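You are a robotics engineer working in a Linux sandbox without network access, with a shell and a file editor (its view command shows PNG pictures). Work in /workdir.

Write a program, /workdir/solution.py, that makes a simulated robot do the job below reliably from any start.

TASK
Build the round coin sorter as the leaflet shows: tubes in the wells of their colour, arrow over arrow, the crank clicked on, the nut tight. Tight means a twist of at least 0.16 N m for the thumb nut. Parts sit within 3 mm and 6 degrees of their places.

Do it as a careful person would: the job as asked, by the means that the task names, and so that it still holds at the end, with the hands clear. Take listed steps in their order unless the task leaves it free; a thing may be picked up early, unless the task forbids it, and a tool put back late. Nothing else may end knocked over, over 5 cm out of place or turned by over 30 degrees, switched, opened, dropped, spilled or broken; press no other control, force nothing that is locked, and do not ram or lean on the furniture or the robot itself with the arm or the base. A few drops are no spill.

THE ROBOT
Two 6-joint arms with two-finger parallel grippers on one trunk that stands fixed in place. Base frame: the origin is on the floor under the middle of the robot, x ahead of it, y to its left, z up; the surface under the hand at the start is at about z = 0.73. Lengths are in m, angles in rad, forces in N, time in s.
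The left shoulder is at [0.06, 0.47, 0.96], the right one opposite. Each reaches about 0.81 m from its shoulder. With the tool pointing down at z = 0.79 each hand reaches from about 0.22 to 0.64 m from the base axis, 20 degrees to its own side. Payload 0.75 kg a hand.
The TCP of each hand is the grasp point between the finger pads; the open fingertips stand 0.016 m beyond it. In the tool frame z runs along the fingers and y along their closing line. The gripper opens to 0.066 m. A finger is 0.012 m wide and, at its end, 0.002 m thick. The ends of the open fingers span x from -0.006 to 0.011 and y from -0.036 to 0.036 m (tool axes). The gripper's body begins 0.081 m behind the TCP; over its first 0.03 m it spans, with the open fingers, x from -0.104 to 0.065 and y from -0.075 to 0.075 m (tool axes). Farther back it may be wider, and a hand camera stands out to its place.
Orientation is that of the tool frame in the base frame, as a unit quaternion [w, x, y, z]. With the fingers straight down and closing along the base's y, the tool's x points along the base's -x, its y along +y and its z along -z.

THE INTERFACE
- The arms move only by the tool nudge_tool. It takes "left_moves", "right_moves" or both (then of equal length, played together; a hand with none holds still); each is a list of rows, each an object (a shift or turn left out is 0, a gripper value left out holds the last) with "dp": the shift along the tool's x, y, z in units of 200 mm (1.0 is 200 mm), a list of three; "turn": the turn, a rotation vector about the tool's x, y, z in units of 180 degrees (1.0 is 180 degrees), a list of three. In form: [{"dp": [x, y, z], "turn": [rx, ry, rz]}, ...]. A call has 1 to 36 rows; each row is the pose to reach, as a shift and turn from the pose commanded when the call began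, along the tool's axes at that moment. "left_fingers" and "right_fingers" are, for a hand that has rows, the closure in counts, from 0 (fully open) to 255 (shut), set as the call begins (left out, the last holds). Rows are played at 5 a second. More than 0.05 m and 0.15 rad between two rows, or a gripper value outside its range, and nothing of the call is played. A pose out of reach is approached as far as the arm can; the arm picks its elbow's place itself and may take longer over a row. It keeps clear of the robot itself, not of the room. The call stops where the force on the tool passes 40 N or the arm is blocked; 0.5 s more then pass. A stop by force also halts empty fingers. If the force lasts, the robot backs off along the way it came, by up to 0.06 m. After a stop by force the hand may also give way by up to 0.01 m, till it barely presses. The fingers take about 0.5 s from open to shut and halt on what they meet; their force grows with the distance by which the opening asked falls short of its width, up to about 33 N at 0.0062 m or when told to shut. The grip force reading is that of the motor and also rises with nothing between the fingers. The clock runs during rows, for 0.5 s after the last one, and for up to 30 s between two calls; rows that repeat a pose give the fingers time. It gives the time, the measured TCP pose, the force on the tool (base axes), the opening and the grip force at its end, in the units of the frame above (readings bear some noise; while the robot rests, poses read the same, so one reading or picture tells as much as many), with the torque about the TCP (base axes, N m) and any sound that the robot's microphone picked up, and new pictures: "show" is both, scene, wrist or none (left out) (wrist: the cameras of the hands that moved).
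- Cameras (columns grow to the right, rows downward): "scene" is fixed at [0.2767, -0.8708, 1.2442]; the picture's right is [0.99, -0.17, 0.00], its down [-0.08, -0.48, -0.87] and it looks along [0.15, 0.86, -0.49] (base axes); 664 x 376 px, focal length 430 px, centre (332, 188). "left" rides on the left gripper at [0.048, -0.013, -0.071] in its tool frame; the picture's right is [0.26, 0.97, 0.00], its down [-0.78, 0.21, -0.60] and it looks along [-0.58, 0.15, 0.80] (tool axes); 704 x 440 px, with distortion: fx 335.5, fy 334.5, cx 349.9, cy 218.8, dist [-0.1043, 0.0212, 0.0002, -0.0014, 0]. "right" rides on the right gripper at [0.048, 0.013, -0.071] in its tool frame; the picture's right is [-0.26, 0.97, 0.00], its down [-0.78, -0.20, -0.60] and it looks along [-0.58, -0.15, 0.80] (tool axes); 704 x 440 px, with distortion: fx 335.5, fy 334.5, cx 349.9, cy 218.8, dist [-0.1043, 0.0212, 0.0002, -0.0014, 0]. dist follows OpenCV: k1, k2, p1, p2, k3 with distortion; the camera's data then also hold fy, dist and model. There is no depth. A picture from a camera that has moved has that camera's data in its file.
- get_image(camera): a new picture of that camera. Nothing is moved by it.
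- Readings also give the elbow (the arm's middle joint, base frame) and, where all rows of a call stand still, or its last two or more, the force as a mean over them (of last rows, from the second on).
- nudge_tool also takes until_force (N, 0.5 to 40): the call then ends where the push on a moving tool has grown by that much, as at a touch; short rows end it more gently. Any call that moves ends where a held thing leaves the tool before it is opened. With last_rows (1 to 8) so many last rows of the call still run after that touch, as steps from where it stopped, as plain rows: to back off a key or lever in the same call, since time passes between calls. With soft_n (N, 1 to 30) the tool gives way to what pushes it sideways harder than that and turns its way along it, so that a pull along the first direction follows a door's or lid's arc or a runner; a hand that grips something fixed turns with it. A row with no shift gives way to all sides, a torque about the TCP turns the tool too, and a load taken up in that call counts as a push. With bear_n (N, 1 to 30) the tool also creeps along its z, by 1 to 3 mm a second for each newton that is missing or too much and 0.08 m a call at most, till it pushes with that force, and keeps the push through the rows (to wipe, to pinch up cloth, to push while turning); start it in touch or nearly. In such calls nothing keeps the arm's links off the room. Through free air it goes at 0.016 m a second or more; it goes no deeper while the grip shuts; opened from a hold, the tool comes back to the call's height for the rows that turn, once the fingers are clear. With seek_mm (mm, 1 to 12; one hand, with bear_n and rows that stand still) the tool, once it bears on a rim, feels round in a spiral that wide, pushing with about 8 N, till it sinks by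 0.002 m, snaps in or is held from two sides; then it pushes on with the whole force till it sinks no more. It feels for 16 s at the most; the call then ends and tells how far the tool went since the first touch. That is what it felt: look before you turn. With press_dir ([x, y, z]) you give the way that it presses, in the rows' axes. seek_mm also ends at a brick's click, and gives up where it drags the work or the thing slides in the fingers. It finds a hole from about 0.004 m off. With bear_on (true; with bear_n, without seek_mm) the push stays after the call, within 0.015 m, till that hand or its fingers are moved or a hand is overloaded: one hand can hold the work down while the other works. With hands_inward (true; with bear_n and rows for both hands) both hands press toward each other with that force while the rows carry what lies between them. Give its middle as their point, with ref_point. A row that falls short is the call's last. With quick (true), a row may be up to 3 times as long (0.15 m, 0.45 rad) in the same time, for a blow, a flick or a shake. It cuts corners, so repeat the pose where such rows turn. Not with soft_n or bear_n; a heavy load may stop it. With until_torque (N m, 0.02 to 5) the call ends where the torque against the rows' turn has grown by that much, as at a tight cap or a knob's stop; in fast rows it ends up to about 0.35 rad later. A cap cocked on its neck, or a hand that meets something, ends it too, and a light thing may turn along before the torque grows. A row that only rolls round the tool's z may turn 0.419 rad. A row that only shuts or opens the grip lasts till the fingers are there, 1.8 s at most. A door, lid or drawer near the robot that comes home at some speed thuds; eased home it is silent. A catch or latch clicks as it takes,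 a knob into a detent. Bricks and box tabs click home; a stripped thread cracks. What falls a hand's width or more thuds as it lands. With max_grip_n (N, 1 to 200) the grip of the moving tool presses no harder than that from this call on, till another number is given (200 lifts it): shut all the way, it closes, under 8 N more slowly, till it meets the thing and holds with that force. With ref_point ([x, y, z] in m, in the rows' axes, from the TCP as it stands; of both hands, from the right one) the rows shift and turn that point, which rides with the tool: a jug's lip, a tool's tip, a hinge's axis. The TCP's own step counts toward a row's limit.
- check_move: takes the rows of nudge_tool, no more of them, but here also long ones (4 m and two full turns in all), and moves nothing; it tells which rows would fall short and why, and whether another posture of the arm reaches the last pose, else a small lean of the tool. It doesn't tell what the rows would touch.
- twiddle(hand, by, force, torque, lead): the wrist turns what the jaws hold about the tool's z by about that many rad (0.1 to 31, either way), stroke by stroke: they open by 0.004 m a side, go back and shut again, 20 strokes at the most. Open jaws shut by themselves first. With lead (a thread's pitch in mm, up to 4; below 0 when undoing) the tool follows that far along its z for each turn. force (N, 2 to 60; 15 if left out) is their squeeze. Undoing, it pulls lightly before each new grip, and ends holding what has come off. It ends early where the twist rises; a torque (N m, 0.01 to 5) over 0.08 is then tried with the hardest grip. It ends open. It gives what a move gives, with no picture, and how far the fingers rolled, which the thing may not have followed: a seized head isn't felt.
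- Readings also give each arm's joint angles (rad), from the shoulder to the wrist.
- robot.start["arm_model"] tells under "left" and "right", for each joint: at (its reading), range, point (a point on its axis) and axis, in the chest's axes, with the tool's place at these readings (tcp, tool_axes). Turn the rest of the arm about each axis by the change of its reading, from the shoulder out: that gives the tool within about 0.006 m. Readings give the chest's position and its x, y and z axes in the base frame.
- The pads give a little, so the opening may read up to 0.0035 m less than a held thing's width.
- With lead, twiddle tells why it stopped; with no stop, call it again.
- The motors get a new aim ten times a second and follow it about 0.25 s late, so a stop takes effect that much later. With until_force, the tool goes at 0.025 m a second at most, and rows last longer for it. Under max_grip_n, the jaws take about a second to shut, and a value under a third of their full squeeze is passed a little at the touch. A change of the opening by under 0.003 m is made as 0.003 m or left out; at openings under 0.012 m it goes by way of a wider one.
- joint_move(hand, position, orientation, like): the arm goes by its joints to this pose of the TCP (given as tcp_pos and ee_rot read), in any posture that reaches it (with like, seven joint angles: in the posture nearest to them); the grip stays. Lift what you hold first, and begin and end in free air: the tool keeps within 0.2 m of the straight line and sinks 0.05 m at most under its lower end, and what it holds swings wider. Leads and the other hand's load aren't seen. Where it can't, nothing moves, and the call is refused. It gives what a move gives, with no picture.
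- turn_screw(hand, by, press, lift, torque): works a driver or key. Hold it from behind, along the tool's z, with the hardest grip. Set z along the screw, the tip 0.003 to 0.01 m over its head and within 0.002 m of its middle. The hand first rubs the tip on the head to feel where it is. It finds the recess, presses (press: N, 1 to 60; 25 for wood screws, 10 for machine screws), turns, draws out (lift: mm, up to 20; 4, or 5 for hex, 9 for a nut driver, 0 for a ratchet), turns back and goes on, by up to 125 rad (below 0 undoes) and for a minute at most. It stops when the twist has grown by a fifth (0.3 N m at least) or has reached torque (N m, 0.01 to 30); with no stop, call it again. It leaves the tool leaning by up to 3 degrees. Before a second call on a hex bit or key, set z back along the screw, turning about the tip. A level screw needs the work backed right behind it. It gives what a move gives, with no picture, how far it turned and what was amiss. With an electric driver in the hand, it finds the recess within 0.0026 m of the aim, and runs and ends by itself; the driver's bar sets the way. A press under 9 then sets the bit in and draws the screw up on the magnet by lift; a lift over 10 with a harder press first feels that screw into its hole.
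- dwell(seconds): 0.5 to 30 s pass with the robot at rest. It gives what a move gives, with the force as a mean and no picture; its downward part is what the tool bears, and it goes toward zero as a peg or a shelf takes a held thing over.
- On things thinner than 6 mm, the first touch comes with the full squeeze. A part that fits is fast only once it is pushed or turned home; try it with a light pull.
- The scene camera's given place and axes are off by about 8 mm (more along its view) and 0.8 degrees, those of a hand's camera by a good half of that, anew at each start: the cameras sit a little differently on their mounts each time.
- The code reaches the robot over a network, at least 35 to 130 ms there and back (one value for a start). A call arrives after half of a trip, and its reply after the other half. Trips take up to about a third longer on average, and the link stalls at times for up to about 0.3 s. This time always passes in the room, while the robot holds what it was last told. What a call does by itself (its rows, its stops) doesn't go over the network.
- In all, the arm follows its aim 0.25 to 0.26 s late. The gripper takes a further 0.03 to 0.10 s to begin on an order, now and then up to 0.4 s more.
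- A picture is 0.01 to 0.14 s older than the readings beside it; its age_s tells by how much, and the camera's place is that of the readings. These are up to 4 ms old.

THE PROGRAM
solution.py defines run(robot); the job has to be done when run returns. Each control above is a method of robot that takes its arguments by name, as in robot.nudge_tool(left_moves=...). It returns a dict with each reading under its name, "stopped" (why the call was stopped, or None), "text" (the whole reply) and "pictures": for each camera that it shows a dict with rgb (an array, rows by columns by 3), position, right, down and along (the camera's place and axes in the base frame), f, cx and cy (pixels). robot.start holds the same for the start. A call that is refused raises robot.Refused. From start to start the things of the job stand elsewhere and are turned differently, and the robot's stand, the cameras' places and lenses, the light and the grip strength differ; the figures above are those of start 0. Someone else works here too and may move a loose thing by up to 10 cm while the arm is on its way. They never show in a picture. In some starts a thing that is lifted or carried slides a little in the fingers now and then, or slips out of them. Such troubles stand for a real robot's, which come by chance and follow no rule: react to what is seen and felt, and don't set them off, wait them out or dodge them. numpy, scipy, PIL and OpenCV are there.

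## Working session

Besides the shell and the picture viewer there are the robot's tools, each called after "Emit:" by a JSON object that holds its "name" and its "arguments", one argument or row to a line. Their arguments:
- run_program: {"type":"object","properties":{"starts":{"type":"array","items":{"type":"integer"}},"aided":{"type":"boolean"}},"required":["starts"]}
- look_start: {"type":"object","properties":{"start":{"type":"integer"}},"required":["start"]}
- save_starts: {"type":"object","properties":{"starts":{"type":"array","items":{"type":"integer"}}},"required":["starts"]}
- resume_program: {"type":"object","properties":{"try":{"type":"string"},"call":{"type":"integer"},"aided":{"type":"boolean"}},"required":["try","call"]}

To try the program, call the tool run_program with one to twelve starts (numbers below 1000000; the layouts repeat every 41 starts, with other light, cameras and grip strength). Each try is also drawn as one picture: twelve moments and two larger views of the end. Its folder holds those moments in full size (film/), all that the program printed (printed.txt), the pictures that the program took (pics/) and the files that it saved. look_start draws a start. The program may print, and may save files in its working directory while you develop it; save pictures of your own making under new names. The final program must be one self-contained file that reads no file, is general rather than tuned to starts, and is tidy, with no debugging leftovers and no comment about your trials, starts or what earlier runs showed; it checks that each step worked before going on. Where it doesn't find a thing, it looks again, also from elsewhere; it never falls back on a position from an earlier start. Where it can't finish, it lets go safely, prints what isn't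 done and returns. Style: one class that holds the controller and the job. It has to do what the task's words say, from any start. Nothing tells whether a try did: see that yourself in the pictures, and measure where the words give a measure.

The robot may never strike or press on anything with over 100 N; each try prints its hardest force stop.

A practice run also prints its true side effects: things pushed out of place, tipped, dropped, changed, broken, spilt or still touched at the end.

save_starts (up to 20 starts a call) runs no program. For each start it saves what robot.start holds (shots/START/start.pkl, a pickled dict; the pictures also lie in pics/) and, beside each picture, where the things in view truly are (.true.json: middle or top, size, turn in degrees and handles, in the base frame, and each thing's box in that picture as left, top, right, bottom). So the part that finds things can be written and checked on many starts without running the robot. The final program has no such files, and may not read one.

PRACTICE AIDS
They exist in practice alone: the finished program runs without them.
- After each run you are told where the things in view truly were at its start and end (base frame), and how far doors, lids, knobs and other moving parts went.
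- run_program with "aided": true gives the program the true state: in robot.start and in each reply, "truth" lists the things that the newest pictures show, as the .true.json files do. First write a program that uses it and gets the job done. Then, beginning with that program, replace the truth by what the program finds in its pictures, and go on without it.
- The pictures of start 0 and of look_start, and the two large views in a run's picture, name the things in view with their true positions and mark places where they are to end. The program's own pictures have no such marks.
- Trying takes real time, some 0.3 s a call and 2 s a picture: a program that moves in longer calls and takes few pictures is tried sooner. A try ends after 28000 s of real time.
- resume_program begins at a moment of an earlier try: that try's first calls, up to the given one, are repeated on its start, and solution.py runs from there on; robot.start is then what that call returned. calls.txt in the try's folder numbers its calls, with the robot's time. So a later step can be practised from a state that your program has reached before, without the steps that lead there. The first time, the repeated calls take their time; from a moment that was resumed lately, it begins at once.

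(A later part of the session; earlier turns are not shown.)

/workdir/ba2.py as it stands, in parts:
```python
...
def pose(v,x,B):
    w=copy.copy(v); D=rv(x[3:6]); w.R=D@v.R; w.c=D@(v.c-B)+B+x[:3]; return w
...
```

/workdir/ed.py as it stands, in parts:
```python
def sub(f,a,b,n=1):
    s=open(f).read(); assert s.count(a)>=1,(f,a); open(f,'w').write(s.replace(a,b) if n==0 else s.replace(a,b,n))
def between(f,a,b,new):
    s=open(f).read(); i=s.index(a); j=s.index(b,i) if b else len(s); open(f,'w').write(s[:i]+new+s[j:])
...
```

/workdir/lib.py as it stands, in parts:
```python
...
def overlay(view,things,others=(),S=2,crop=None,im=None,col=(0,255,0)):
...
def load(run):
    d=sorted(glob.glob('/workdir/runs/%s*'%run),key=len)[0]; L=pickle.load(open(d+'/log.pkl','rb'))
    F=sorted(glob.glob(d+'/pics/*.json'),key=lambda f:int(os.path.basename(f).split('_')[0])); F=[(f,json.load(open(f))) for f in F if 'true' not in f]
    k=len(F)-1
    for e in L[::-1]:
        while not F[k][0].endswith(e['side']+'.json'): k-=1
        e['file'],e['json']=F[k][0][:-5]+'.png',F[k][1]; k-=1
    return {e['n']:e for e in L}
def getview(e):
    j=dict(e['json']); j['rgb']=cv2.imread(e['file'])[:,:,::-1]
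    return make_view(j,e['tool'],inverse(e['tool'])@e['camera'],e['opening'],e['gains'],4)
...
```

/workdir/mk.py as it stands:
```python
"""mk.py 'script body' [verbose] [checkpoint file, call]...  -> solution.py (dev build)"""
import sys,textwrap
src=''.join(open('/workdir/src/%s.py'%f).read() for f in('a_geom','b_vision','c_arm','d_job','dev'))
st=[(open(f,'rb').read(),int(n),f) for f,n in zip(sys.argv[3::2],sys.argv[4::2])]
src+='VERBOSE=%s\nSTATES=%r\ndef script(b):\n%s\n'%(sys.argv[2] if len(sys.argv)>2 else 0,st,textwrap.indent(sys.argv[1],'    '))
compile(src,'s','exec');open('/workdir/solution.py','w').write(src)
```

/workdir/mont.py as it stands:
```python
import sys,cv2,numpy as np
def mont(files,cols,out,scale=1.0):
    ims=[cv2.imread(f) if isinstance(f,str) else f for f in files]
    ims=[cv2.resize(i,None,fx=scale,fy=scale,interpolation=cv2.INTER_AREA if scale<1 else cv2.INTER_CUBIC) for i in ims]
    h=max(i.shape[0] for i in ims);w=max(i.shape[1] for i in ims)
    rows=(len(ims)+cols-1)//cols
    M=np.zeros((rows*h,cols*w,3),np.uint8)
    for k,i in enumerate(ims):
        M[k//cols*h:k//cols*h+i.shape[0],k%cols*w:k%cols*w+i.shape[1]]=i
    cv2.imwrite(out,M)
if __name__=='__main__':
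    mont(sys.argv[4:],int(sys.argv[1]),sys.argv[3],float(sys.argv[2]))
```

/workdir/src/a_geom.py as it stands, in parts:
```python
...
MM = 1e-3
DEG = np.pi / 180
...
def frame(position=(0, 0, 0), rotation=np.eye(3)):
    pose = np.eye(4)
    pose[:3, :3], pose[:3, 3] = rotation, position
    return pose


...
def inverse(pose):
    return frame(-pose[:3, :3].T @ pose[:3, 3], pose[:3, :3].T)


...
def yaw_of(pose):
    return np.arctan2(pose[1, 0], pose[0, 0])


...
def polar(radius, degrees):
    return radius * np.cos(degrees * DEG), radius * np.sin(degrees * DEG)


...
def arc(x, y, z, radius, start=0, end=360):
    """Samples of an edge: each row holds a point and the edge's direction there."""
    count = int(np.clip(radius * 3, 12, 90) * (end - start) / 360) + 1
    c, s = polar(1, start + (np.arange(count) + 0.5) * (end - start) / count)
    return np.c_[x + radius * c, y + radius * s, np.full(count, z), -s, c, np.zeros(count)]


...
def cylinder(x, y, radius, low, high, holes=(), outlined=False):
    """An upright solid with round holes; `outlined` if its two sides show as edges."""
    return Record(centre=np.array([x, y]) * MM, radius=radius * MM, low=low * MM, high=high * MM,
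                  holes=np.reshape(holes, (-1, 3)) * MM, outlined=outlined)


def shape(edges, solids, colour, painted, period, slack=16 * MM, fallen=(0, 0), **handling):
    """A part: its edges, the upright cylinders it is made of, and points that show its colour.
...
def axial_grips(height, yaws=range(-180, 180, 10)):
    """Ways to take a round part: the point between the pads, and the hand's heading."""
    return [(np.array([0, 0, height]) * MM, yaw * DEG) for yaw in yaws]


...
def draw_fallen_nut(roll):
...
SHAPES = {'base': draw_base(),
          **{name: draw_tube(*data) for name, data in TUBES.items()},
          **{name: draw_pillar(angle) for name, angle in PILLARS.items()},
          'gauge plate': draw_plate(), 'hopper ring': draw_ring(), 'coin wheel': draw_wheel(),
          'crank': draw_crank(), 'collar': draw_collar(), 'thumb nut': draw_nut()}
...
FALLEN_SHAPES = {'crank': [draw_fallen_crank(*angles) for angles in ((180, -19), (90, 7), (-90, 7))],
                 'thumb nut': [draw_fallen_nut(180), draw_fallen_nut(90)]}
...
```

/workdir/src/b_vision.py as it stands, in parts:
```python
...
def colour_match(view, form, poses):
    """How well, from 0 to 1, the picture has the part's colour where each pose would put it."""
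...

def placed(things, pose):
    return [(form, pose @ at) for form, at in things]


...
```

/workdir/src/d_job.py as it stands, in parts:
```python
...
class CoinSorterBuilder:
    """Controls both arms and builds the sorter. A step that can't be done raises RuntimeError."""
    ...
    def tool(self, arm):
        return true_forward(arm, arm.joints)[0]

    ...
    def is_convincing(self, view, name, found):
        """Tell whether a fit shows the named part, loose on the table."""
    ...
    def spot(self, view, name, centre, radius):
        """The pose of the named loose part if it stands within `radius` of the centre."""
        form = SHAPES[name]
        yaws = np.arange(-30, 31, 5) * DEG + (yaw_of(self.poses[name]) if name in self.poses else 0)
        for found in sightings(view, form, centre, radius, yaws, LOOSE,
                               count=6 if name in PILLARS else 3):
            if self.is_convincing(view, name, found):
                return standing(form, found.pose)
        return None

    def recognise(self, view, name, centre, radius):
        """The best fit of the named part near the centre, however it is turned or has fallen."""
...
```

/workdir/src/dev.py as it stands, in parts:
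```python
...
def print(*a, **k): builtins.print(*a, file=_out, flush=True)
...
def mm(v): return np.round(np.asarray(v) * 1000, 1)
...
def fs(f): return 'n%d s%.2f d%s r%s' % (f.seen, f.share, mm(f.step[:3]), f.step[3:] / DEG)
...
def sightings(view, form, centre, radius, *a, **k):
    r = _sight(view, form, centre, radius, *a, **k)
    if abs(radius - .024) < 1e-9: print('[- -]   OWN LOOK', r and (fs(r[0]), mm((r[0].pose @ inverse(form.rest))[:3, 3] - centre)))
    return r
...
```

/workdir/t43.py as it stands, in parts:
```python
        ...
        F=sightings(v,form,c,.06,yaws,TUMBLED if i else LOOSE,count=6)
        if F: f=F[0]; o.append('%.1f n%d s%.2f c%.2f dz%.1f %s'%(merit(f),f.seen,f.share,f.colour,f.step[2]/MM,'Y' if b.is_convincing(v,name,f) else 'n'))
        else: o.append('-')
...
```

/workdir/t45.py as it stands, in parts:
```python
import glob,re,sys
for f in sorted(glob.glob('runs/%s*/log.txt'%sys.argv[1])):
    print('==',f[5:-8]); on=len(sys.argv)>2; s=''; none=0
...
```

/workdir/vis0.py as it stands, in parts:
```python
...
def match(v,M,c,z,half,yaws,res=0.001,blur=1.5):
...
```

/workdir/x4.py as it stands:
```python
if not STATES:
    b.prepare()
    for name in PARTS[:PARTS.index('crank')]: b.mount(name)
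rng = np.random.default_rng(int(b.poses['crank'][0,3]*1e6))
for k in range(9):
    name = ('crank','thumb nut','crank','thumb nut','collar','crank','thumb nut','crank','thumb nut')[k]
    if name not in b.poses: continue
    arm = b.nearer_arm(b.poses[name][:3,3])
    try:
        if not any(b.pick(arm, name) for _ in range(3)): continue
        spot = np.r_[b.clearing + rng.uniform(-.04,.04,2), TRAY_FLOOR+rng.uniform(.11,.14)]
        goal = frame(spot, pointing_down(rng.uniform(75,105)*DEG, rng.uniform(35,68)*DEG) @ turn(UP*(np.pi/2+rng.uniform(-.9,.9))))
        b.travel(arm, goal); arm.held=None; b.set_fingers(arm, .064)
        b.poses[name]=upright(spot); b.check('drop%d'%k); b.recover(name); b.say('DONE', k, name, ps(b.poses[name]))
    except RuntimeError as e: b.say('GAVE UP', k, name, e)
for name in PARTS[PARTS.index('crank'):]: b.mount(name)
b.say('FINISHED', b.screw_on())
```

```bash
cd /workdir && cat lib.py && cat src/dev.py && cat > t47.py <<'E'
from lib import *
ims=[]
for r,ns in (('050_start171',(620,632)),('050_start177',(611,613,649,651))):
    L=load(r)
    for n in ns:
        v=getview(L[n]); F=FALLEN_SHAPES['thumb nut'][1]
        ax=v.tool[:3,:3]@(np.array([.010,0,.016])-(inverse(v.tool)@v.camera)[:3,3]); c=v.camera[:3,3]+ax*(.741-v.camera[2,3])/ax[2]; c[2]=.734
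        f=sightings(v,F,c,.1,np.arange(-180,180,7.5)*DEG,np.r_[.005,.005,.0015,.02,.02,.2],count=6)[0]; print(r,n,fs(f),f.colour,mm(f.pose[:3,3]))
        ims.append(overlay(v,[(F,f.pose)],S=7,crop=230))
cv2.imwrite('v/m.png',np.vstack([np.hstack(ims[:3]),np.hstack(ims[3:])]))
E
python3 t47.py
```

```text
import pickle,sys,time
from mont import mont
for f in 'a_geom','b_vision','c_arm': exec(compile(open('/workdir/src/%s.py'%f).read(),f,'exec'))
np.set_printoptions(suppress=True,linewidth=200,precision=2)
def overlay(view,things,others=(),S=2,crop=None,im=None,col=(0,255,0)):
    if im is None:
        im=np.clip(view.image[:,:,::-1],0,255).astype(np.uint8); im[cv2.dilate(view.free,None)>view.free]=(255,0,255)
        im=cv2.resize(im,None,fx=S,fy=S,interpolation=cv2.INTER_CUBIC)
    M=contour(view,things,others); uv,n=trace(view,M,np.eye(4)[None]);uv=uv[0]
    for p in uv:
        if np.abs(p).max()<3000: cv2.circle(im,tuple(int(a) for a in np.round(((p+.5)*S-.5)*16)),12,col,-1,cv2.LINE_AA,4)
    if crop:
        c=np.clip(((uv.max(0)+uv.min(0))/2*S).astype(int),crop,np.array(im.shape[1::-1])-crop); im=im[c[1]-crop:c[1]+crop,c[0]-crop:c[0]+crop]
    return im
import glob,json,os
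def load(run):
    d=sorted(glob.glob('/workdir/runs/%s*'%run),key=len)[0]; L=pickle.load(open(d+'/log.pkl','rb'))
    F=sorted(glob.glob(d+'/pics/*.json'),key=lambda f:int(os.path.basename(f).split('_')[0])); F=[(f,json.load(open(f))) for f in F if 'true' not in f]
    k=len(F)-1
    for e in L[::-1]:
        while not F[k][0].endswith(e['side']+'.json'): k-=1
        e['file'],e['json']=F[k][0][:-5]+'.png',F[k][1]; k-=1
    return {e['n']:e for e in L}
def getview(e):
    j=dict(e['json']); j['rgb']=cv2.imread(e['file'])[:,:,::-1]
    return make_view(j,e['tool'],inverse(e['tool'])@e['camera'],e['opening'],e['gains'],4)
def th(e,names): return [(SHAPES[n],e['poses'][n]) for n in names]
def mm(v): return np.round(np.asarray(v)*1000,1)
def fs(f): return 'n%d s%.2f d%s r%s' % (f.seen, f.share, mm(f.step[:3]), f.step[3:] / DEG)


# ================= dev harness =================
import pickle, time, traceback, functools
np.set_printoptions(suppress=True, linewidth=220, precision=1)
LOG = []; LENIENT = False
import builtins
_out = open('log.txt', 'w')
def print(*a, **k): builtins.print(*a, file=_out, flush=True)
T0 = time.time()
class Tap:
    def __init__(s, r): s.r = r; s.n = 0; s.start = r.start; s.Refused = r.Refused; s.t = r.start['t']
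    def __getattr__(s, k):
        f = getattr(s.r, k)
        def g(**kw):
            o = f(**kw); s.n += 1; s.t = o.get('t', s.t)
            if o.get('stopped'): print('   !! stopped', s.n, o['stopped'])
            for l in o['text'].split('\n'):
                if l.startswith('heard') or 'short' in l or 'reach' in l or 'clear' in l: print('   ~~', s.n, l)
            return o
        return g
def lean_of(pose): return np.arccos(np.clip(pose[2, 2], -1, 1))
def nm(form): return next((k for k, v in SHAPES.items() if v is form), None) or 'fallen %.0f' % (np.sign(form.rest[0, 2]) * lean_of(form.rest) / DEG)
def mm(v): return np.round(np.asarray(v) * 1000, 1)
def ps(T): return 'None' if T is None else '%s y%.1f l%.1f' % (mm(T[:3, 3]), yaw_of(T) / DEG, lean_of(T) / DEG)
def fs(f): return 'n%d s%.2f d%s r%s' % (f.seen, f.share, mm(f.step[:3]), f.step[3:] / DEG)
LASTFIT = [None]; _fit = fit
def fit(*a, **k): LASTFIT[0] = _fit(*a, **k); return LASTFIT[0]
class Dev(CoinSorterBuilder):
    def say(s, *a): print('[%d %.0f]' % (s.robot.n, s.robot.t), *a)
    def state(s): return {k: v for k, v in vars(s).items() if k != 'robot'}
    def check(s, tag):
        pickle.dump(s.state(), open('ck_%s.pkl' % tag.replace(' ', '_'), 'wb')); s.say('== checkpoint', tag)
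    def look(s, arm):
        v = super().look(arm); import sys
        LOG.append(dict(n=s.robot.n, by=sys._getframe(1).f_code.co_name + '/' + sys._getframe(2).f_code.co_name, side=arm.side, joints=v.joints, cal=arm.calibration.copy(), opening=arm.opening, gains=arm.gains.copy(),
                        poses=dict(s.poses), built=list(s.built), held=arm.held, grip=arm.grip, tool=v.tool, camera=v.camera))
        return v
    def follow(s, arm, path, free=True, opening=None):
        q0 = arm.joints; r = super().follow(arm, path, free, opening)
        if VERBOSE > 1:
            e = step_between(true_forward(arm, np.array(path[-1]))[0], s.tool(arm))
            s.say('      mv', arm.side[0], len(path), 'dq', np.round((path[-1] - q0) * 1000).astype(int), 'miss', mm(arm.joints - path[-1]), 'xyz', mm(e[:3]), 'F', s.reading[arm.side + '_contact_force'])
        return r
    def play(s, arm, commands, opening=None):
        r = super().play(arm, commands, opening); import sys
        f = sys._getframe(1); by = f.f_code.co_name
        if VERBOSE > 1 and by in ('settle', 'lower', 'feel_about'):
            g, p = f.f_locals.get('goal', np.eye(4)), f.f_locals.get('point', np.zeros(3))
            s.say('      mv', by, len(commands), mm(carry(s.tool(arm), p) - carry(g, p)), step_between(g, s.tool(arm))[3:] / DEG, 'off', mm(arm.command - arm.joints), s.reading[arm.side + '_contact_force'])
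        return r
    def settle(s, arm, goal, point, tol):
        n = s.robot.n; super().settle(arm, goal, point, tol)
        if VERBOSE: s.say('   settle', s.robot.n - n, mm(carry(s.tool(arm), point) - carry(goal, point)), step_between(goal, s.tool(arm))[3:] / DEG)
    def lower(s, arm, goal, point, *a, **k):
        r = super().lower(arm, goal, point, *a, **k)
        if VERBOSE: s.say('   lower', a, mm(carry(s.tool(arm), point) - carry(goal, point)), step_between(goal, s.tool(arm))[3:] / DEG, 'off', mm(arm.command - arm.joints), s.reading[arm.side + '_contact_force'], s.reading[arm.side + '_opening'])
        return r
    def spot(s, view, name, centre, radius, **k):
        old = s.poses.get(name); r = super().spot(view, name, centre, radius, **k)
        if r is not None or radius < .1: s.say('  spot', name, ps(r), '' if old is None or r is None else mm(r[:3, 3] - old[:3, 3]))
        return r
    def sight_base(s, view, *a):
        r = super().sight_base(view, *a)
        if VERBOSE or r is None: s.say('  base', view.arm.side, ps(r))
        return r
    def circle_base(s, arm, views):
        r = super().circle_base(arm, views); c = arm.calibration
        s.say('cal', arm.side, 'misfit %.1f' % np.abs(s.fit_calibration(s.base_moves).fun).max(), s.base_moves, c[:6] / DEG, mm(c[6:9]), c[9:12] / DEG, mm(c[12:16]), mm(c[16:]), 'gains', np.round(arm.gains * 100), ps(s.poses['base'])); return r
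    def working_spot(s):
        r = super().working_spot(); s.say('spot for base', ps(r)); return r
    def plan_grip(s, arm, name, goal):
        g = super().plan_grip(arm, name, goal)
        if VERBOSE: s.say('  plan', name, arm.side, 'yaw %.0f tilt %.0f' % (np.arctan2(-g[0, 1], g[1, 1]) / DEG, 180 - lean_of(g) / DEG), 'stretch %.3f %.3f' % (stretch(arm, s.poses[name] @ g), stretch(arm, goal @ g)))
        return g
    def grasp(s, arm, form, *a):
        r = super().grasp(arm, form, *a); s.say('  grasp', nm(form), r, mm(arm.opening), mm(form.width)); return r
    def plan_turn(s, arm, form, pose):
        t = time.time(); r = super().plan_turn(arm, form, pose)
        s.say('  PLAN TURN', nm(form), ps(pose), '->', r and (ps(r[1]), 'tilts %.0f %.0f' % (180 - lean_of(pose @ r[0]) / DEG, 180 - lean_of(r[1] @ r[0]) / DEG)), '%.1f s' % (time.time() - t)); return r
    def recognise(s, view, name, *a):
        t = time.time(); r = super().recognise(view, name, *a)
        s.say('  recognise', name, r and (nm(r.form), fs(r), ps(r.pose), Rotation.from_matrix(r.pose[:3, :3]).as_euler('ZXY', degrees=True)), '%.1f s' % (time.time() - t)); return r
    def check_sorter(s, *a, **k):
        r = super().check_sorter(*a, **k); s.say('  sorter', fs(LASTFIT[0]), '' if r else 'NOT THERE'); return r
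    def find_sorter(s, *a):
        r = super().find_sorter(*a); s.say('  FIND sorter', mm(r), ps(s.poses['base']), fs(LASTFIT[0])); return r
    def check_grip(s, view):
        f = super().check_grip(view); s.say('  grip', fs(f)); return f
    def inspect(s, arm, name, *a):
        r = super().inspect(arm, name, *a); e = step_between(s.seat_of(name), s.poses[name]) if name in s.poses else np.zeros(6)
        s.say('INSPECT', name, r, mm(e[:3]), e[3:] / DEG, 'real %.0f' % (time.time() - T0)); return r
    def roll(s, arm, angle, pace, **k):
        r = super().roll(arm, angle, pace, **k)
        s.say('   roll %.2f q6 %.3f' % (angle, arm.joints[5]), r, mm(s.tool(arm)[:3, 3] - s.seat_of('thumb nut')[:3, 3]), 'T', s.reading[arm.side + '_wrist_torque'][2], s.reading[arm.side + '_contact_force'], mm(arm.opening)); return r
    def click_on(s, arm):
        n = s.robot.n; r = super().click_on(arm); s.say('  CLICK', r, s.robot.n - n); return r
    def grip_nut(s, arm):
        r = super().grip_nut(arm); s.say('   grip_nut', arm.side, r, mm(arm.opening)); return r
    def screw_on(s):
        s.check('screw'); r = super().screw_on(); s.say('  SCREW', r); return r
    def build(s):
        try: super().build()
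        except Exception as e: traceback.print_exc(file=_out); builtins.print('FAILED', repr(e)[:200]); raise
    def mount(s, name):
        s.check(name); super().mount(name)
def clearing(b, x, y):
    b.clearing = np.array([x, y])
    for a in b.arms: b.relax(a)
_sight = sightings
def sightings(view, form, centre, radius, *a, **k):
    r = _sight(view, form, centre, radius, *a, **k)
    if abs(radius - .024) < 1e-9: print('[- -]   OWN LOOK', r and (fs(r[0]), mm((r[0].pose @ inverse(form.rest))[:3, 3] - centre)))
    return r
def run(robot):
    t0 = time.time()
    if STATES:
        def conv(st):
            for a in st['arms']:
                if not hasattr(a, 'sense'):
                    a.sense = np.r_[np.ones(5), np.sign(a.axes[5] @ a.tool[:3, 2])]; a.axes = a.axes * a.sense[:, None]
                    for k in 'zero', 'joints', 'command', 'direction': setattr(a, k, getattr(a, k) * a.sense)
                    a.calibration = a.calibration * np.r_[a.sense, np.ones(13)]
                    if a.sense[5] < 0: a.friction = a.friction.copy(); a.friction[:, 5] = -a.friction[::-1, 5]
                    for v in st['base_views']:
                        if v.arm is a: v.joints = v.joints * a.sense
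            return st
        st, n0, tag = min(((conv(pickle.loads(p)), n, g) for p, n, g in STATES), key=lambda e: sum(np.abs(a.joints - np.array(robot.start[a.side + '_joint angles'])[JOINTS] * a.sense).sum() for a in e[0]['arms']))
        b = Dev.__new__(Dev); vars(b).update(st); b.tag = tag; b.robot = Tap(robot); b.robot.n = n0; b.sounds = []; b.note(robot.start); print('resumed', tag)
    else:
        pickle.dump(robot.start, open('start.pkl', 'wb')); b = Dev(Tap(robot))
    try: script(b)
    except Exception as e: traceback.print_exc(file=_out); builtins.print('FAILED', repr(e)[:200])
    pickle.dump(LOG, open('log.pkl', 'wb')); b.check('end'); builtins.print('real %.0f s' % (time.time() - t0), 'built', len(b.built))
050_start171 620 n123 s0.63 d[3.8 1.2 3.2] r[-1.69  0.17 13.93] 0.9371092397980542 [ 437.6 -296.   750.8]
050_start171 632 n123 s0.60 d[-1.1  1.3  3.4] r[-1.11  0.08  5.04] 0.9197525569876961 [ 440.2 -295.8  751. ]
050_start177 611 n124 s0.69 d[ 2.9 -0.8 -1.8] r[-5.85 -1.52 -0.86] 0.7659977925855415 [ 382.6 -281.9  745.8]
050_start177 613 n138 s0.72 d[ 0.2 -0.   2.1] r[-0.55 -0.17  0.29] 0.7678359282283808 [ 381.4 -280.6  749.7]
050_start177 649 n109 s0.66 d[ 2.3 -1.1  0.7] r[ 0.86  0.08 -5.55] 0.907744848385718 [ 442.9 -240.6  748.4]
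050_start177 651 n137 s0.65 d[-0.6 -0.9  2.1] r[0.72 0.01 1.71] 0.8404413650355838 [ 439.2 -259.1  749.7]
```

View /workdir/v/m.png

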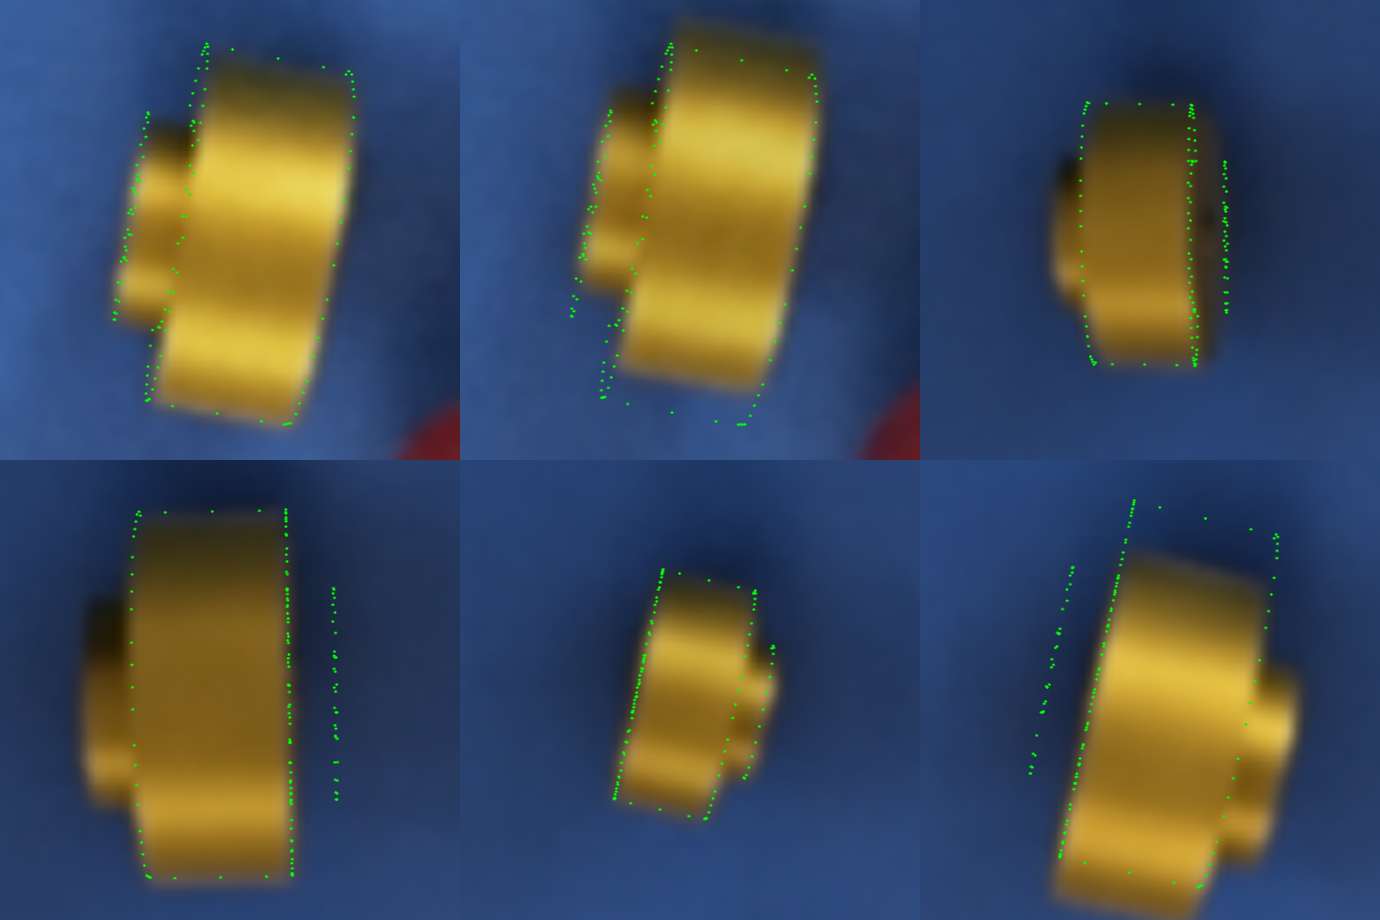

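```bash
cd /workdir && cat ed.py && cat > /tmp/e1.py <<'E'
from ed import *
between(A,"def draw_fallen_nut(roll):","SHAPES = {'base'",'''def draw_fallen_nut(roll):
    edges = [arc(0, 0, z, radius) for radius, *ends in ((13.9, 3.5, 14.5), (7.8, 0), (3.25, 0, 14.5))
             for z in ends]
    solids = [cylinder(0, 0, 13.9, z, z + 2.75, (), True) for z in (11.75, 9, 6.25, 3.5)]
    # The colour of its boss tells which way round it lies.
    return shape(edges, [*solids, cylinder(0, 0, 7.8, 0, 3.5, (), True)], (205, 165, 60),
                 [arc(0, 0, 1.5, 5.5), arc(0, 0, 9, 10)[::6]], 30 if roll == 180 else 360,
                 fallen=(roll, 0), grips=axial_grips(9, (0, 180)), width=27.4 * MM)


''')
E
python3 /tmp/e1.py 2>&1 || (cp /tmp/e1.py e1.py && python3 e1.py); grep -n "def draw_fallen_nut" -A12 src/a_geom.py; python3 t47.py
```

```text
def sub(f,a,b,n=1):
    s=open(f).read(); assert s.count(a)>=1,(f,a); open(f,'w').write(s.replace(a,b) if n==0 else s.replace(a,b,n))
def between(f,a,b,new):
    s=open(f).read(); i=s.index(a); j=s.index(b,i) if b else len(s); open(f,'w').write(s[:i]+new+s[j:])
A,B,C,D,V='src/a_geom.py','src/b_vision.py','src/c_arm.py','src/d_job.py','src/dev.py'
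263:def draw_fallen_nut(roll):
264-    edges = [arc(0, 0, z, radius) for radius, *ends in ((13.9, 3.5, 14.5), (7.8, 0), (3.25, 0, 14.5))
265-             for z in ends]
266-    solids = [cylinder(0, 0, 13.9, z, z + 2.75, (), True) for z in (11.75, 9, 6.25, 3.5)]
267-    # The colour of its boss tells which way round it lies.
268-    return shape(edges, [*solids, cylinder(0, 0, 7.8, 0, 3.5, (), True)], (205, 165, 60),
269-                 [arc(0, 0, 1.5, 5.5), arc(0, 0, 9, 10)[::6]], 30 if roll == 180 else 360,
270-                 fallen=(roll, 0), grips=axial_grips(9, (0, 180)), width=27.4 * MM)
271-
272-
273-SHAPES = {'base': draw_base(),
274-          **{name: draw_tube(*data) for name, data in TUBES.items()},
275-          **{name: draw_pillar(angle) for name, angle in PILLARS.items()},
050_start171 620 n124 s0.71 d[-0.2  1.2 -0.7] r[-1.98  0.16  5.79] 0.9250174122536691 [ 439.5 -296.   747.2]
050_start171 632 n123 s0.44 d[2.4 1.2 3.2] r[-0.92  0.09  4.71] 0.5501865629816848 [ 443.7 -295.9  751.1]
050_start177 611 n121 s0.48 d[ 1.2 -0.3 -2.6] r[-2.94 -0.51  2.74] 0.6739644175061439 [ 386.9 -299.5  745.2]
050_start177 613 n121 s0.76 d[1.8 0.6 3. ] r[-0.55 -0.15  0.51] 0.5769186410402249 [ 386.  -298.   750.9]
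050_start177 649 n123 s0.67 d[ 0.2 -1.  -1. ] r[0.81 0.01 1.89] 0.8605567327877034 [ 443.8 -240.5  746.8]
050_start177 651 n122 s0.70 d[ 0.6 -0.7 -0.4] r[0.72 0.01 1.36] 0.8886367086636638 [ 443.4 -240.9  747.5]
```

View /workdir/v/m.png

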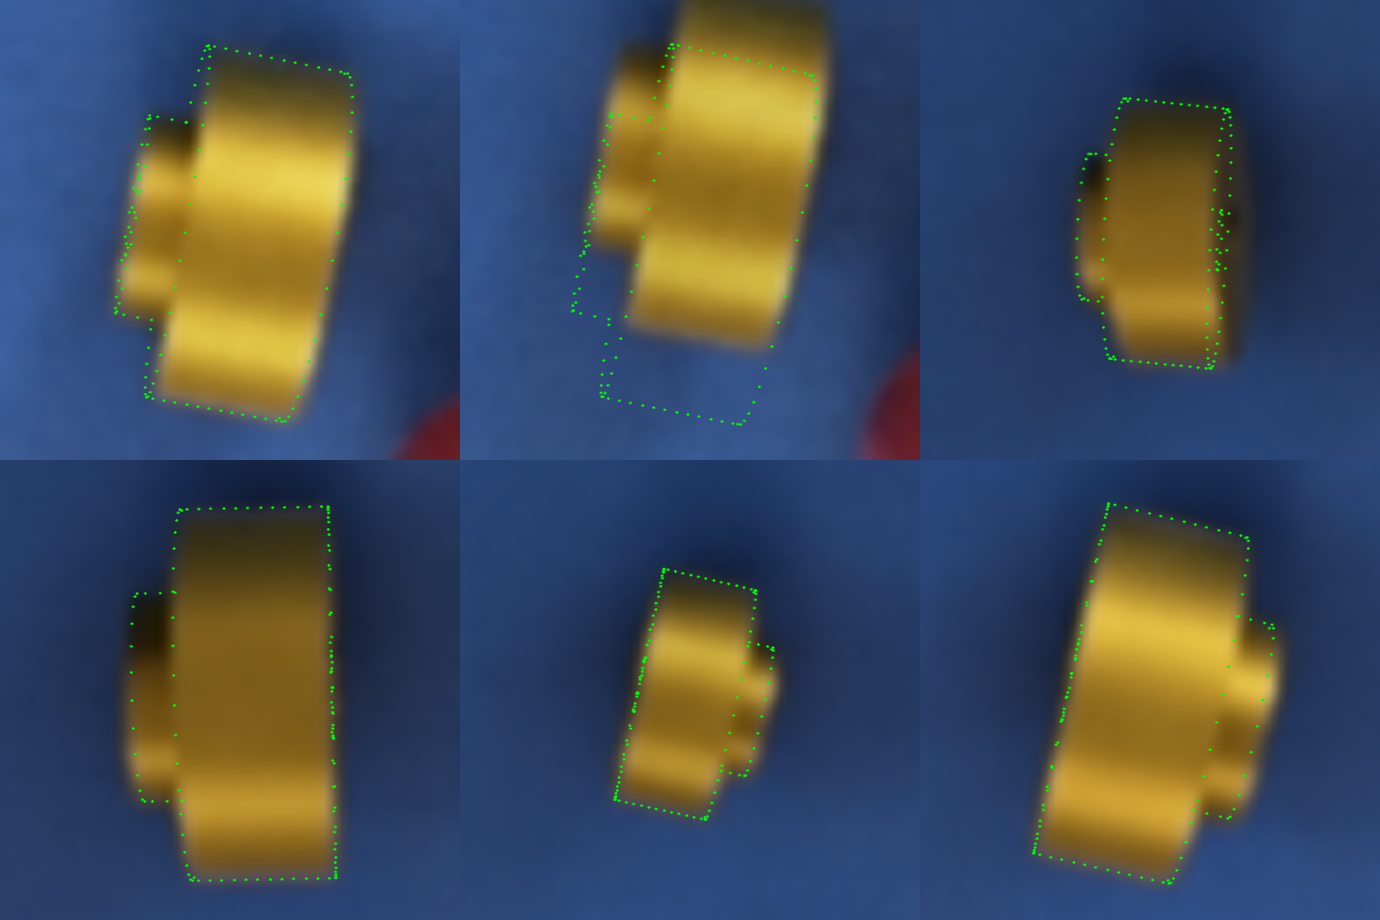

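```bash
cd /workdir && nproc && cat > e1.py <<'E'
from ed import *
sub(B,"def placed(things, pose):",'''def stands_out(view, form, found):
    """Tell whether the fit has more of the part's colour than most places around it."""
    around = np.array([frame((*polar(30 * MM, a), 0)) @ found.pose for a in range(0, 360, 30)])
    return np.percentile(colour_match(view, form, around), 75) < 0.8 * found.colour


def placed(things, pose):''')
sub(D,"""                     if self.is_convincing(view, name, found)
""","""                     if self.is_convincing(view, name, found)
                     and (name != 'thumb nut' or stands_out(view, form, found))
""")
E
python3 e1.py; cat > t48.py <<'E'
from lib import *
import re, multiprocessing as mp
cv2.setNumThreads(1)
exec(open('src/d_job.py').read())
def job(a):
    r,n,name,old,e=a
    b=CoinSorterBuilder.__new__(CoinSorterBuilder); b.poses={k:p for k,p in e['poses'].items() if k!=name}; b.built=e['built']
    v=getview(e); ax=v.tool[:3,:3]@(np.array([.010,0,.016])-(inverse(v.tool)@v.camera)[:3,3]); k=(.741-v.camera[2,3])/ax[2]; c=v.camera[:3,3]+ax*k; c[2]=.734
    d=np.linalg.norm(ax*k); f=b.recognise(v,name,c,.13 if d>.28 else .03)
    if f is None and old=='None': return None
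    return r,n,name,'d%.2f'%d,'old',old,'| new',f and ([SHAPES[name],*FALLEN_SHAPES[name]].index(f.form) if 0 else [i for i,g in enumerate([SHAPES[name],*FALLEN_SHAPES[name]]) if g is f.form][0],'n%d s%.2f c%.2f'%(f.seen,f.share,f.colour),str(mm(f.pose[:3,3]).round()),round(yaw_of(f.pose@inverse(f.form.rest))/DEG))
J=[]
for d in sorted(glob.glob('runs/%s*'%sys.argv[1])):
    if not os.path.exists(d+'/log.pkl'): continue
    r=d[5:]; L=load(r)
    for l in open(d+'/log.txt'):
        m=re.match(r"\[(\d+) \d+\]\s+recognise (%s) (None|\('.*?', 'n\d+ s[\d.]+)"%sys.argv[2],l)
        if m and int(m.group(1)) in L: J.append((r,int(m.group(1)),m.group(2),m.group(3),L[int(m.group(1))]))
print(len(J))
with mp.Pool(int(sys.argv[3])) as p:
    for o in p.imap(job,J):
        if o: print(*o)
E
time OMP_NUM_THREADS=1 OPENBLAS_NUM_THREADS=1 python3 t48.py 050 "thumb nut" $(nproc)
```

```text
2
207
050_start168 675 thumb nut d0.29 old ('fallen 180', 'n131 s0.89 | new (1, 'n132 s0.89 c0.91', '[ 431. -196.  745.]', -15)
050_start168 677 thumb nut d0.18 old ('fallen 180', 'n131 s0.89 | new (1, 'n131 s0.89 c0.94', '[ 432. -195.  745.]', 12)
050_start168 694 thumb nut d0.29 old ('fallen 180', 'n133 s0.88 | new (1, 'n131 s0.82 c0.98', '[ 447. -227.  745.]', 5)
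050_start168 696 thumb nut d0.18 old ('fallen 180', 'n130 s0.89 | new (1, 'n130 s0.90 c0.93', '[ 447. -227.  745.]', -15)
050_start168 712 thumb nut d0.29 old ('fallen 180', 'n132 s0.89 | new (1, 'n131 s0.92 c0.95', '[ 441. -281.  745.]', -7)
050_start168 714 thumb nut d0.18 old ('fallen 180', 'n130 s0.92 | new (1, 'n131 s0.92 c0.92', '[ 440. -280.  745.]', 1)
050_start168 732 thumb nut d0.29 old ('fallen 180', 'n132 s0.91 | new (1, 'n131 s0.92 c0.96', '[ 446. -240.  745.]', 1)
050_start168 734 thumb nut d0.18 old ('fallen 180', 'n131 s0.92 | new (1, 'n131 s0.89 c0.92', '[ 445. -240.  745.]', 5)
050_start168 754 thumb nut d0.29 old ('fallen 180', 'n131 s0.89 | new (1, 'n132 s0.90 c0.96', '[ 442. -275.  746.]', 5)
050_start168 756 thumb nut d0.18 old ('fallen 180', 'n131 s0.92 | new (1, 'n130 s0.90 c0.94', '[ 441. -275.  745.]', -3)
050_start168 773 thumb nut d0.29 old ('fallen 180', 'n131 s0.89 | new (1, 'n131 s0.92 c0.96', '[ 450. -280.  745.]', -7)
050_start168 775 thumb nut d0.18 old ('fallen 180', 'n130 s0.87 | new (1, 'n130 s0.85 c0.89', '[ 448. -279.  746.]', -15)
050_start168 793 thumb nut d0.29 old ('fallen 180', 'n132 s0.91 | new (1, 'n131 s0.92 c0.94', '[ 444. -229.  745.]', -3)
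050_start168 795 thumb nut d0.18 old ('fallen 180', 'n130 s0.92 | new (1, 'n130 s0.93 c0.90', '[ 444. -229.  745.]', -15)
050_start171 453 thumb nut d0.29 old ('thumb nut', 'n86 s0.91 | new (0, 'n86 s0.88 c0.96', '[ 431. -401.  735.]', -18)
050_start171 455 thumb nut d0.19 old ('thumb nut', 'n86 s0.92 | new (0, 'n86 s0.92 c0.94', '[ 431. -401.  735.]', -9)
050_start171 599 thumb nut d0.29 old ('fallen 180', 'n131 s0.87 | new (1, 'n131 s0.89 c0.90', '[ 440. -364.  747.]', 12)
050_start171 601 thumb nut d0.19 old ('fallen 180', 'n131 s0.86 | new (1, 'n130 s0.91 c0.94', '[ 440. -363.  747.]', 5)
050_start171 618 thumb nut d0.29 old ('fallen 90', 'n139 s0.71 | new (2, 'n123 s0.63 c0.64', '[ 436. -295.  749.]', 91)
050_start171 620 thumb nut d0.20 old ('fallen 90', 'n123 s0.65 | new (2, 'n124 s0.69 c0.93', '[ 440. -296.  747.]', 88)
050_start171 630 thumb nut d0.29 old ('fallen 90', 'n129 s0.64 | new None
050_start171 632 thumb nut d0.20 old ('fallen 90', 'n123 s0.63 | new (2, 'n124 s0.69 c0.91', '[ 440. -296.  747.]', 89)
050_start171 642 thumb nut d0.29 old ('fallen 90', 'n145 s0.66 | new (2, 'n123 s0.70 c0.87', '[ 439. -295.  748.]', 90)
050_start171 644 thumb nut d0.20 old ('fallen 90', 'n123 s0.63 | new (2, 'n124 s0.73 c0.89', '[ 439. -296.  747.]', 88)
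050_start171 654 thumb nut d0.29 old ('fallen 90', 'n145 s0.65 | new (2, 'n122 s0.63 c0.82', '[ 439. -295.  748.]', 90)
050_start171 656 thumb nut d0.20 old ('fallen 90', 'n123 s0.63 | new (2, 'n124 s0.70 c0.90', '[ 440. -296.  747.]', 88)
050_start171 667 thumb nut d0.29 old ('fallen 90', 'n145 s0.70 | new (2, 'n124 s0.68 c0.83', '[ 438. -296.  748.]', 87)
050_start171 669 thumb nut d0.20 old ('fallen 90', 'n123 s0.66 | new (2, 'n124 s0.70 c0.91', '[ 439. -296.  748.]', 88)
050_start171 688 thumb nut d0.29 old ('thumb nut', 'n87 s0.87 | new (0, 'n87 s0.89 c0.96', '[ 442. -301.  735.]', 14)
050_start171 690 thumb nut d0.19 old ('thumb nut', 'n85 s0.89 | new (0, 'n85 s0.89 c0.96', '[ 442. -301.  735.]', 14)
050_start171 722 thumb nut d0.29 old ('fallen 90', 'n97 s0.90 | new (2, 'n105 s0.91 c0.83', '[ 504. -362.  745.]', -160)
050_start171 724 thumb nut d0.19 old ('fallen 90', 'n102 s0.75 | new (2, 'n111 s0.79 c0.82', '[ 503. -362.  745.]', -160)
050_start171 738 thumb nut d0.29 old ('thumb nut', 'n87 s0.87 | new (0, 'n86 s0.88 c0.96', '[ 436. -293.  735.]', -18)
050_start171 740 thumb nut d0.19 old ('thumb nut', 'n86 s0.91 | new (0, 'n86 s0.91 c0.97', '[ 435. -293.  735.]', -2)
050_start171 752 thumb nut d0.29 old ('fallen 90', 'n125 s0.75 | new (2, 'n109 s0.76 c0.88', '[ 425. -423.  746.]', 150)
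050_start171 754 thumb nut d0.19 old ('fallen 90', 'n122 s0.80 | new (2, 'n108 s0.84 c0.90', '[ 425. -423.  748.]', 150)
050_start171 769 thumb nut d0.29 old ('thumb nut', 'n86 s0.92 | new (0, 'n86 s0.92 c0.98', '[ 442. -296.  734.]', -19)
050_start171 771 thumb nut d0.19 old ('thumb nut', 'n86 s0.92 | new (0, 'n86 s0.91 c0.95', '[ 442. -297.  735.]', 10)
050_start174 790 thumb nut d0.29 old ('fallen 90', 'n107 s0.82 | new None
050_start174 796 thumb nut d0.29 old ('fallen 90', 'n126 s0.90 | new None
050_start174 806 thumb nut d0.30 old ('fallen 90', 'n143 s0.82 | new (2, 'n112 s0.83 c0.83', '[ 608. -317.  746.]', -147)
050_start174 808 thumb nut d0.20 old ('fallen 90', 'n137 s0.81 | new (2, 'n108 s0.80 c0.79', '[ 608. -317.  745.]', -147)
050_start174 818 thumb nut d0.29 old ('fallen 90', 'n144 s0.85 | new (2, 'n111 s0.85 c0.86', '[ 608. -317.  746.]', -146)
050_start174 820 thumb nut d0.20 old ('fallen 90', 'n138 s0.78 | new (2, 'n110 s0.78 c0.77', '[ 608. -317.  745.]', -147)
050_start174 830 thumb nut d0.30 old ('fallen 90', 'n143 s0.83 | new (2, 'n110 s0.86 c0.77', '[ 608. -318.  746.]', -147)
050_start174 832 thumb nut d0.20 old ('fallen 90', 'n138 s0.78 | new (2, 'n107 s0.81 c0.80', '[ 608. -317.  745.]', -147)
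050_start174 842 thumb nut d0.29 old ('fallen 90', 'n144 s0.83 | new (2, 'n110 s0.83 c0.80', '[ 608. -318.  746.]', -147)
050_start174 844 thumb nut d0.20 old ('fallen 90', 'n138 s0.76 | new (2, 'n108 s0.80 c0.78', '[ 608. -317.  745.]', -147)
050_start174 855 thumb nut d0.29 old ('fallen 90', 'n143 s0.87 | new (2, 'n112 s0.81 c0.81', '[ 608. -317.  746.]', -147)
050_start174 857 thumb nut d0.20 old ('fallen 90', 'n139 s0.80 | new (2, 'n108 s0.83 c0.79', '[ 608. -317.  745.]', -147)
050_start174 867 thumb nut d0.30 old ('fallen 90', 'n144 s0.86 | new (2, 'n111 s0.84 c0.81', '[ 608. -317.  746.]', -147)
050_start174 869 thumb nut d0.20 old ('fallen 90', 'n129 s0.72 | new (2, 'n108 s0.81 c0.84', '[ 608. -317.  745.]', -147)
050_start174 878 thumb nut d0.30 old ('fallen 90', 'n144 s0.81 | new (2, 'n111 s0.86 c0.80', '[ 608. -317.  746.]', -147)
050_start174 880 thumb nut d0.20 old ('fallen 90', 'n138 s0.79 | new (2, 'n108 s0.81 c0.79', '[ 608. -317.  745.]', -147)
050_start177 579 thumb nut d0.29 old ('fallen 90', 'n107 s0.65 | new (2, 'n115 s0.68 c0.75', '[ 336. -119.  746.]', -147)
050_start177 581 thumb nut d0.19 old ('fallen 90', 'n102 s0.84 | new (2, 'n109 s0.82 c0.78', '[ 336. -121.  746.]', -146)
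050_start177 597 thumb nut d0.28 old ('thumb nut', 'n87 s0.89 | new (0, 'n87 s0.90 c0.90', '[ 441. -239.  736.]', 21)
050_start177 599 thumb nut d0.19 old ('thumb nut', 'n86 s0.91 | new (0, 'n86 s0.91 c0.89', '[ 441. -239.  736.]', -13)
050_start177 611 thumb nut d0.28 old ('fallen 90', 'n124 s0.69 | new None
050_start177 613 thumb nut d0.19 old ('fallen 90', 'n138 s0.72 | new (2, 'n121 s0.78 c0.58', '[ 386. -298.  751.]', 106)
050_start177 631 thumb nut d0.28 old ('fallen 180', 'n132 s0.85 | new (1, 'n131 s0.89 c0.94', '[ 444. -242.  748.]', 5)
050_start177 633 thumb nut d0.19 old ('fallen 180', 'n130 s0.85 | new (1, 'n130 s0.86 c0.88', '[ 443. -242.  749.]', 12)
050_start177 649 thumb nut d0.28 old ('fallen 90', 'n144 s0.66 | new (2, 'n123 s0.67 c0.86', '[ 444. -240.  747.]', -88)
050_start177 651 thumb nut d0.20 old ('fallen 90', 'n138 s0.69 | new (2, 'n122 s0.70 c0.89', '[ 443. -241.  748.]', -89)
050_start177 667 thumb nut d0.28 old ('fallen 180', 'n131 s0.82 | new (1, 'n131 s0.92 c0.92', '[ 443. -241.  747.]', 9)
050_start177 669 thumb nut d0.19 old ('fallen 180', 'n131 s0.88 | new (1, 'n130 s0.91 c0.91', '[ 443. -241.  748.]', 5)
050_start177 679 thumb nut d0.28 old ('fallen 180', 'n131 s0.82 | new (1, 'n130 s0.90 c0.83', '[ 396. -261.  748.]', 8)
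050_start177 681 thumb nut d0.19 old ('fallen 180', 'n131 s0.86 | new (1, 'n131 s0.89 c0.83', '[ 397. -261.  747.]', 5)
050_start177 701 thumb nut d0.29 old ('fallen 90', 'n138 s0.64 | new None
050_start177 705 thumb nut d0.29 old None | new (2, 'n124 s0.65 c0.75', '[ 442. -240.  746.]', 89)
050_start177 709 thumb nut d0.29 old ('fallen 90', 'n144 s0.81 | new None
050_start177 721 thumb nut d0.28 old ('fallen 90', 'n137 s0.66 | new None
050_start177 732 thumb nut d0.29 old ('fallen 90', 'n121 s0.65 | new None
050_start177 744 thumb nut d0.29 old ('fallen 90', 'n127 s0.69 | new None
050_start180 462 thumb nut d0.31 old ('fallen 180', 'n132 s0.85 | new (1, 'n132 s0.87 c0.57', '[398. -62. 746.]', 9)
050_start180 464 thumb nut d0.20 old ('fallen 180', 'n131 s0.91 | new (1, 'n131 s0.95 c0.65', '[398. -62. 746.]', 9)
050_start180 481 thumb nut d0.31 old ('fallen 90', 'n122 s0.66 | new (2, 'n124 s0.65 c0.64', '[399. -65. 747.]', 90)
050_start180 483 thumb nut d0.21 old ('fallen 90', 'n122 s0.68 | new (2, 'n124 s0.69 c0.68', '[398. -66. 747.]', 91)
050_start180 499 thumb nut d0.31 old ('thumb nut', 'n86 s0.97 | new (0, 'n87 s0.95 c0.64', '[399. -73. 734.]', -31)
050_start180 501 thumb nut d0.21 old ('thumb nut', 'n85 s0.96 | new (0, 'n85 s0.96 c0.71', '[399. -73. 734.]', 14)
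050_start180 529 thumb nut d0.31 old ('fallen 180', 'n132 s0.86 | new (1, 'n131 s0.89 c0.65', '[ 403. -167.  747.]', 12)
050_start180 531 thumb nut d0.20 old ('fallen 180', 'n130 s0.89 | new (1, 'n131 s0.92 c0.56', '[ 402. -168.  747.]', 5)
050_start180 551 thumb nut d0.31 old None | new (2, 'n123 s0.63 c0.86', '[ 423. -172.  746.]', -87)
050_start180 553 thumb nut d0.31 old None | new (2, 'n124 s0.63 c0.82', '[ 422. -173.  748.]', -89)
050_start180 555 thumb nut d0.31 old ('fallen 90', 'n145 s0.78 | new (2, 'n112 s0.74 c0.72', '[ 423. -173.  746.]', -90)
050_start180 557 thumb nut d0.21 old ('fallen 90', 'n132 s0.67 | new None
050_start180 566 thumb nut d0.31 old ('fallen 90', 'n145 s0.83 | new None
050_start180 568 thumb nut d0.21 old ('fallen 90', 'n134 s0.69 | new None
050_start180 579 thumb nut d0.31 old ('fallen 90', 'n145 s0.75 | new None
050_start180 581 thumb nut d0.21 old ('fallen 90', 'n138 s0.74 | new None
050_start180 593 thumb nut d0.31 old ('fallen 90', 'n144 s0.64 | new None
050_start180 595 thumb nut d0.21 old ('fallen 90', 'n134 s0.66 | new None
050_start180 604 thumb nut d0.31 old ('fallen 90', 'n145 s0.80 | new None
050_start180 606 thumb nut d0.21 old ('fallen 90', 'n137 s0.66 | new None
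050_start180 616 thumb nut d0.31 old ('fallen 90', 'n145 s0.77 | new None
050_start180 618 thumb nut d0.21 old ('fallen 90', 'n136 s0.66 | new None
050_start183 562 thumb nut d0.29 old ('thumb nut', 'n87 s0.93 | new (0, 'n87 s0.94 c0.96', '[ 535. -179.  734.]', 2)
050_start183 564 thumb nut d0.19 old ('thumb nut', 'n85 s0.92 | new (0, 'n86 s0.92 c0.91', '[ 536. -178.  734.]', -27)
050_start183 584 thumb nut d0.29 old ('thumb nut', 'n86 s0.91 | new (0, 'n86 s0.90 c0.96', '[ 571. -268.  734.]', -22)
050_start183 586 thumb nut d0.19 old ('thumb nut', 'n86 s0.92 | new (0, 'n86 s0.92 c0.95', '[ 571. -268.  734.]', 4)
050_start183 626 thumb nut d0.29 old ('fallen 90', 'n144 s0.76 | new None
050_start183 628 thumb nut d0.19 old ('fallen 90', 'n134 s0.64 | new None
050_start183 638 thumb nut d0.29 old ('fallen 90', 'n143 s0.64 | new None
050_start183 640 thumb nut d0.20 old ('fallen 90', 'n137 s0.63 | new None
050_start183 650 thumb nut d0.29 old ('fallen 90', 'n144 s0.72 | new None
050_start183 654 thumb nut d0.29 old ('fallen 90', 'n144 s0.66 | new None
050_start183 660 thumb nut d0.29 old ('fallen 90', 'n145 s0.68 | new None
050_start183 670 thumb nut d0.29 old None | new (2, 'n129 s0.62 c0.36', '[ 640. -589.  747.]', 69)
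050_start183 676 thumb nut d0.29 old ('fallen 90', 'n122 s0.62 | new None
050_start183 685 thumb nut d0.29 old ('fallen 90', 'n126 s0.83 | new None
050_start183 691 thumb nut d0.29 old ('fallen 90', 'n126 s0.88 | new None
050_start183 701 thumb nut d0.29 old ('fallen 90', 'n135 s0.63 | new None
050_start183 724 thumb nut d0.29 old ('fallen 90', 'n123 s0.69 | new None
050_start183 726 thumb nut d0.20 old ('fallen 90', 'n106 s0.72 | new None
050_start183 736 thumb nut d0.29 old None | new (2, 'n133 s0.69 c0.42', '[ 652. -603.  749.]', 70)
050_start183 742 thumb nut d0.29 old ('fallen 90', 'n145 s0.63 | new None
050_start183 746 thumb nut d0.29 old ('fallen 90', 'n144 s0.64 | new None
050_start183 748 thumb nut d0.20 old ('fallen 90', 'n136 s0.62 | new None
050_start183 759 thumb nut d0.29 old ('fallen 90', 'n145 s0.62 | new None
050_start183 763 thumb nut d0.29 old ('fallen 90', 'n144 s0.76 | new None
050_start183 765 thumb nut d0.20 old ('fallen 90', 'n136 s0.62 | new None
050_start183 774 thumb nut d0.29 old ('fallen 90', 'n144 s0.62 | new None
050_start183 776 thumb nut d0.20 old ('fallen 90', 'n137 s0.62 | new None
050_start183 789 thumb nut d0.29 old ('fallen 90', 'n144 s0.69 | new None
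050_start183 797 thumb nut d0.29 old None | new (2, 'n124 s0.73 c0.48', '[ 646. -592.  748.]', 69)
050_start183 807 thumb nut d0.29 old ('fallen 90', 'n143 s0.63 | new None
050_start183 809 thumb nut d0.20 old ('fallen 90', 'n143 s0.66 | new None
real	3m39.970s
user	7m7.617s
sys	0m6.802s
```

```bash
cd /workdir && python3 mk.py "$(cat x4.py)" 1
```

```text
(no output)
```

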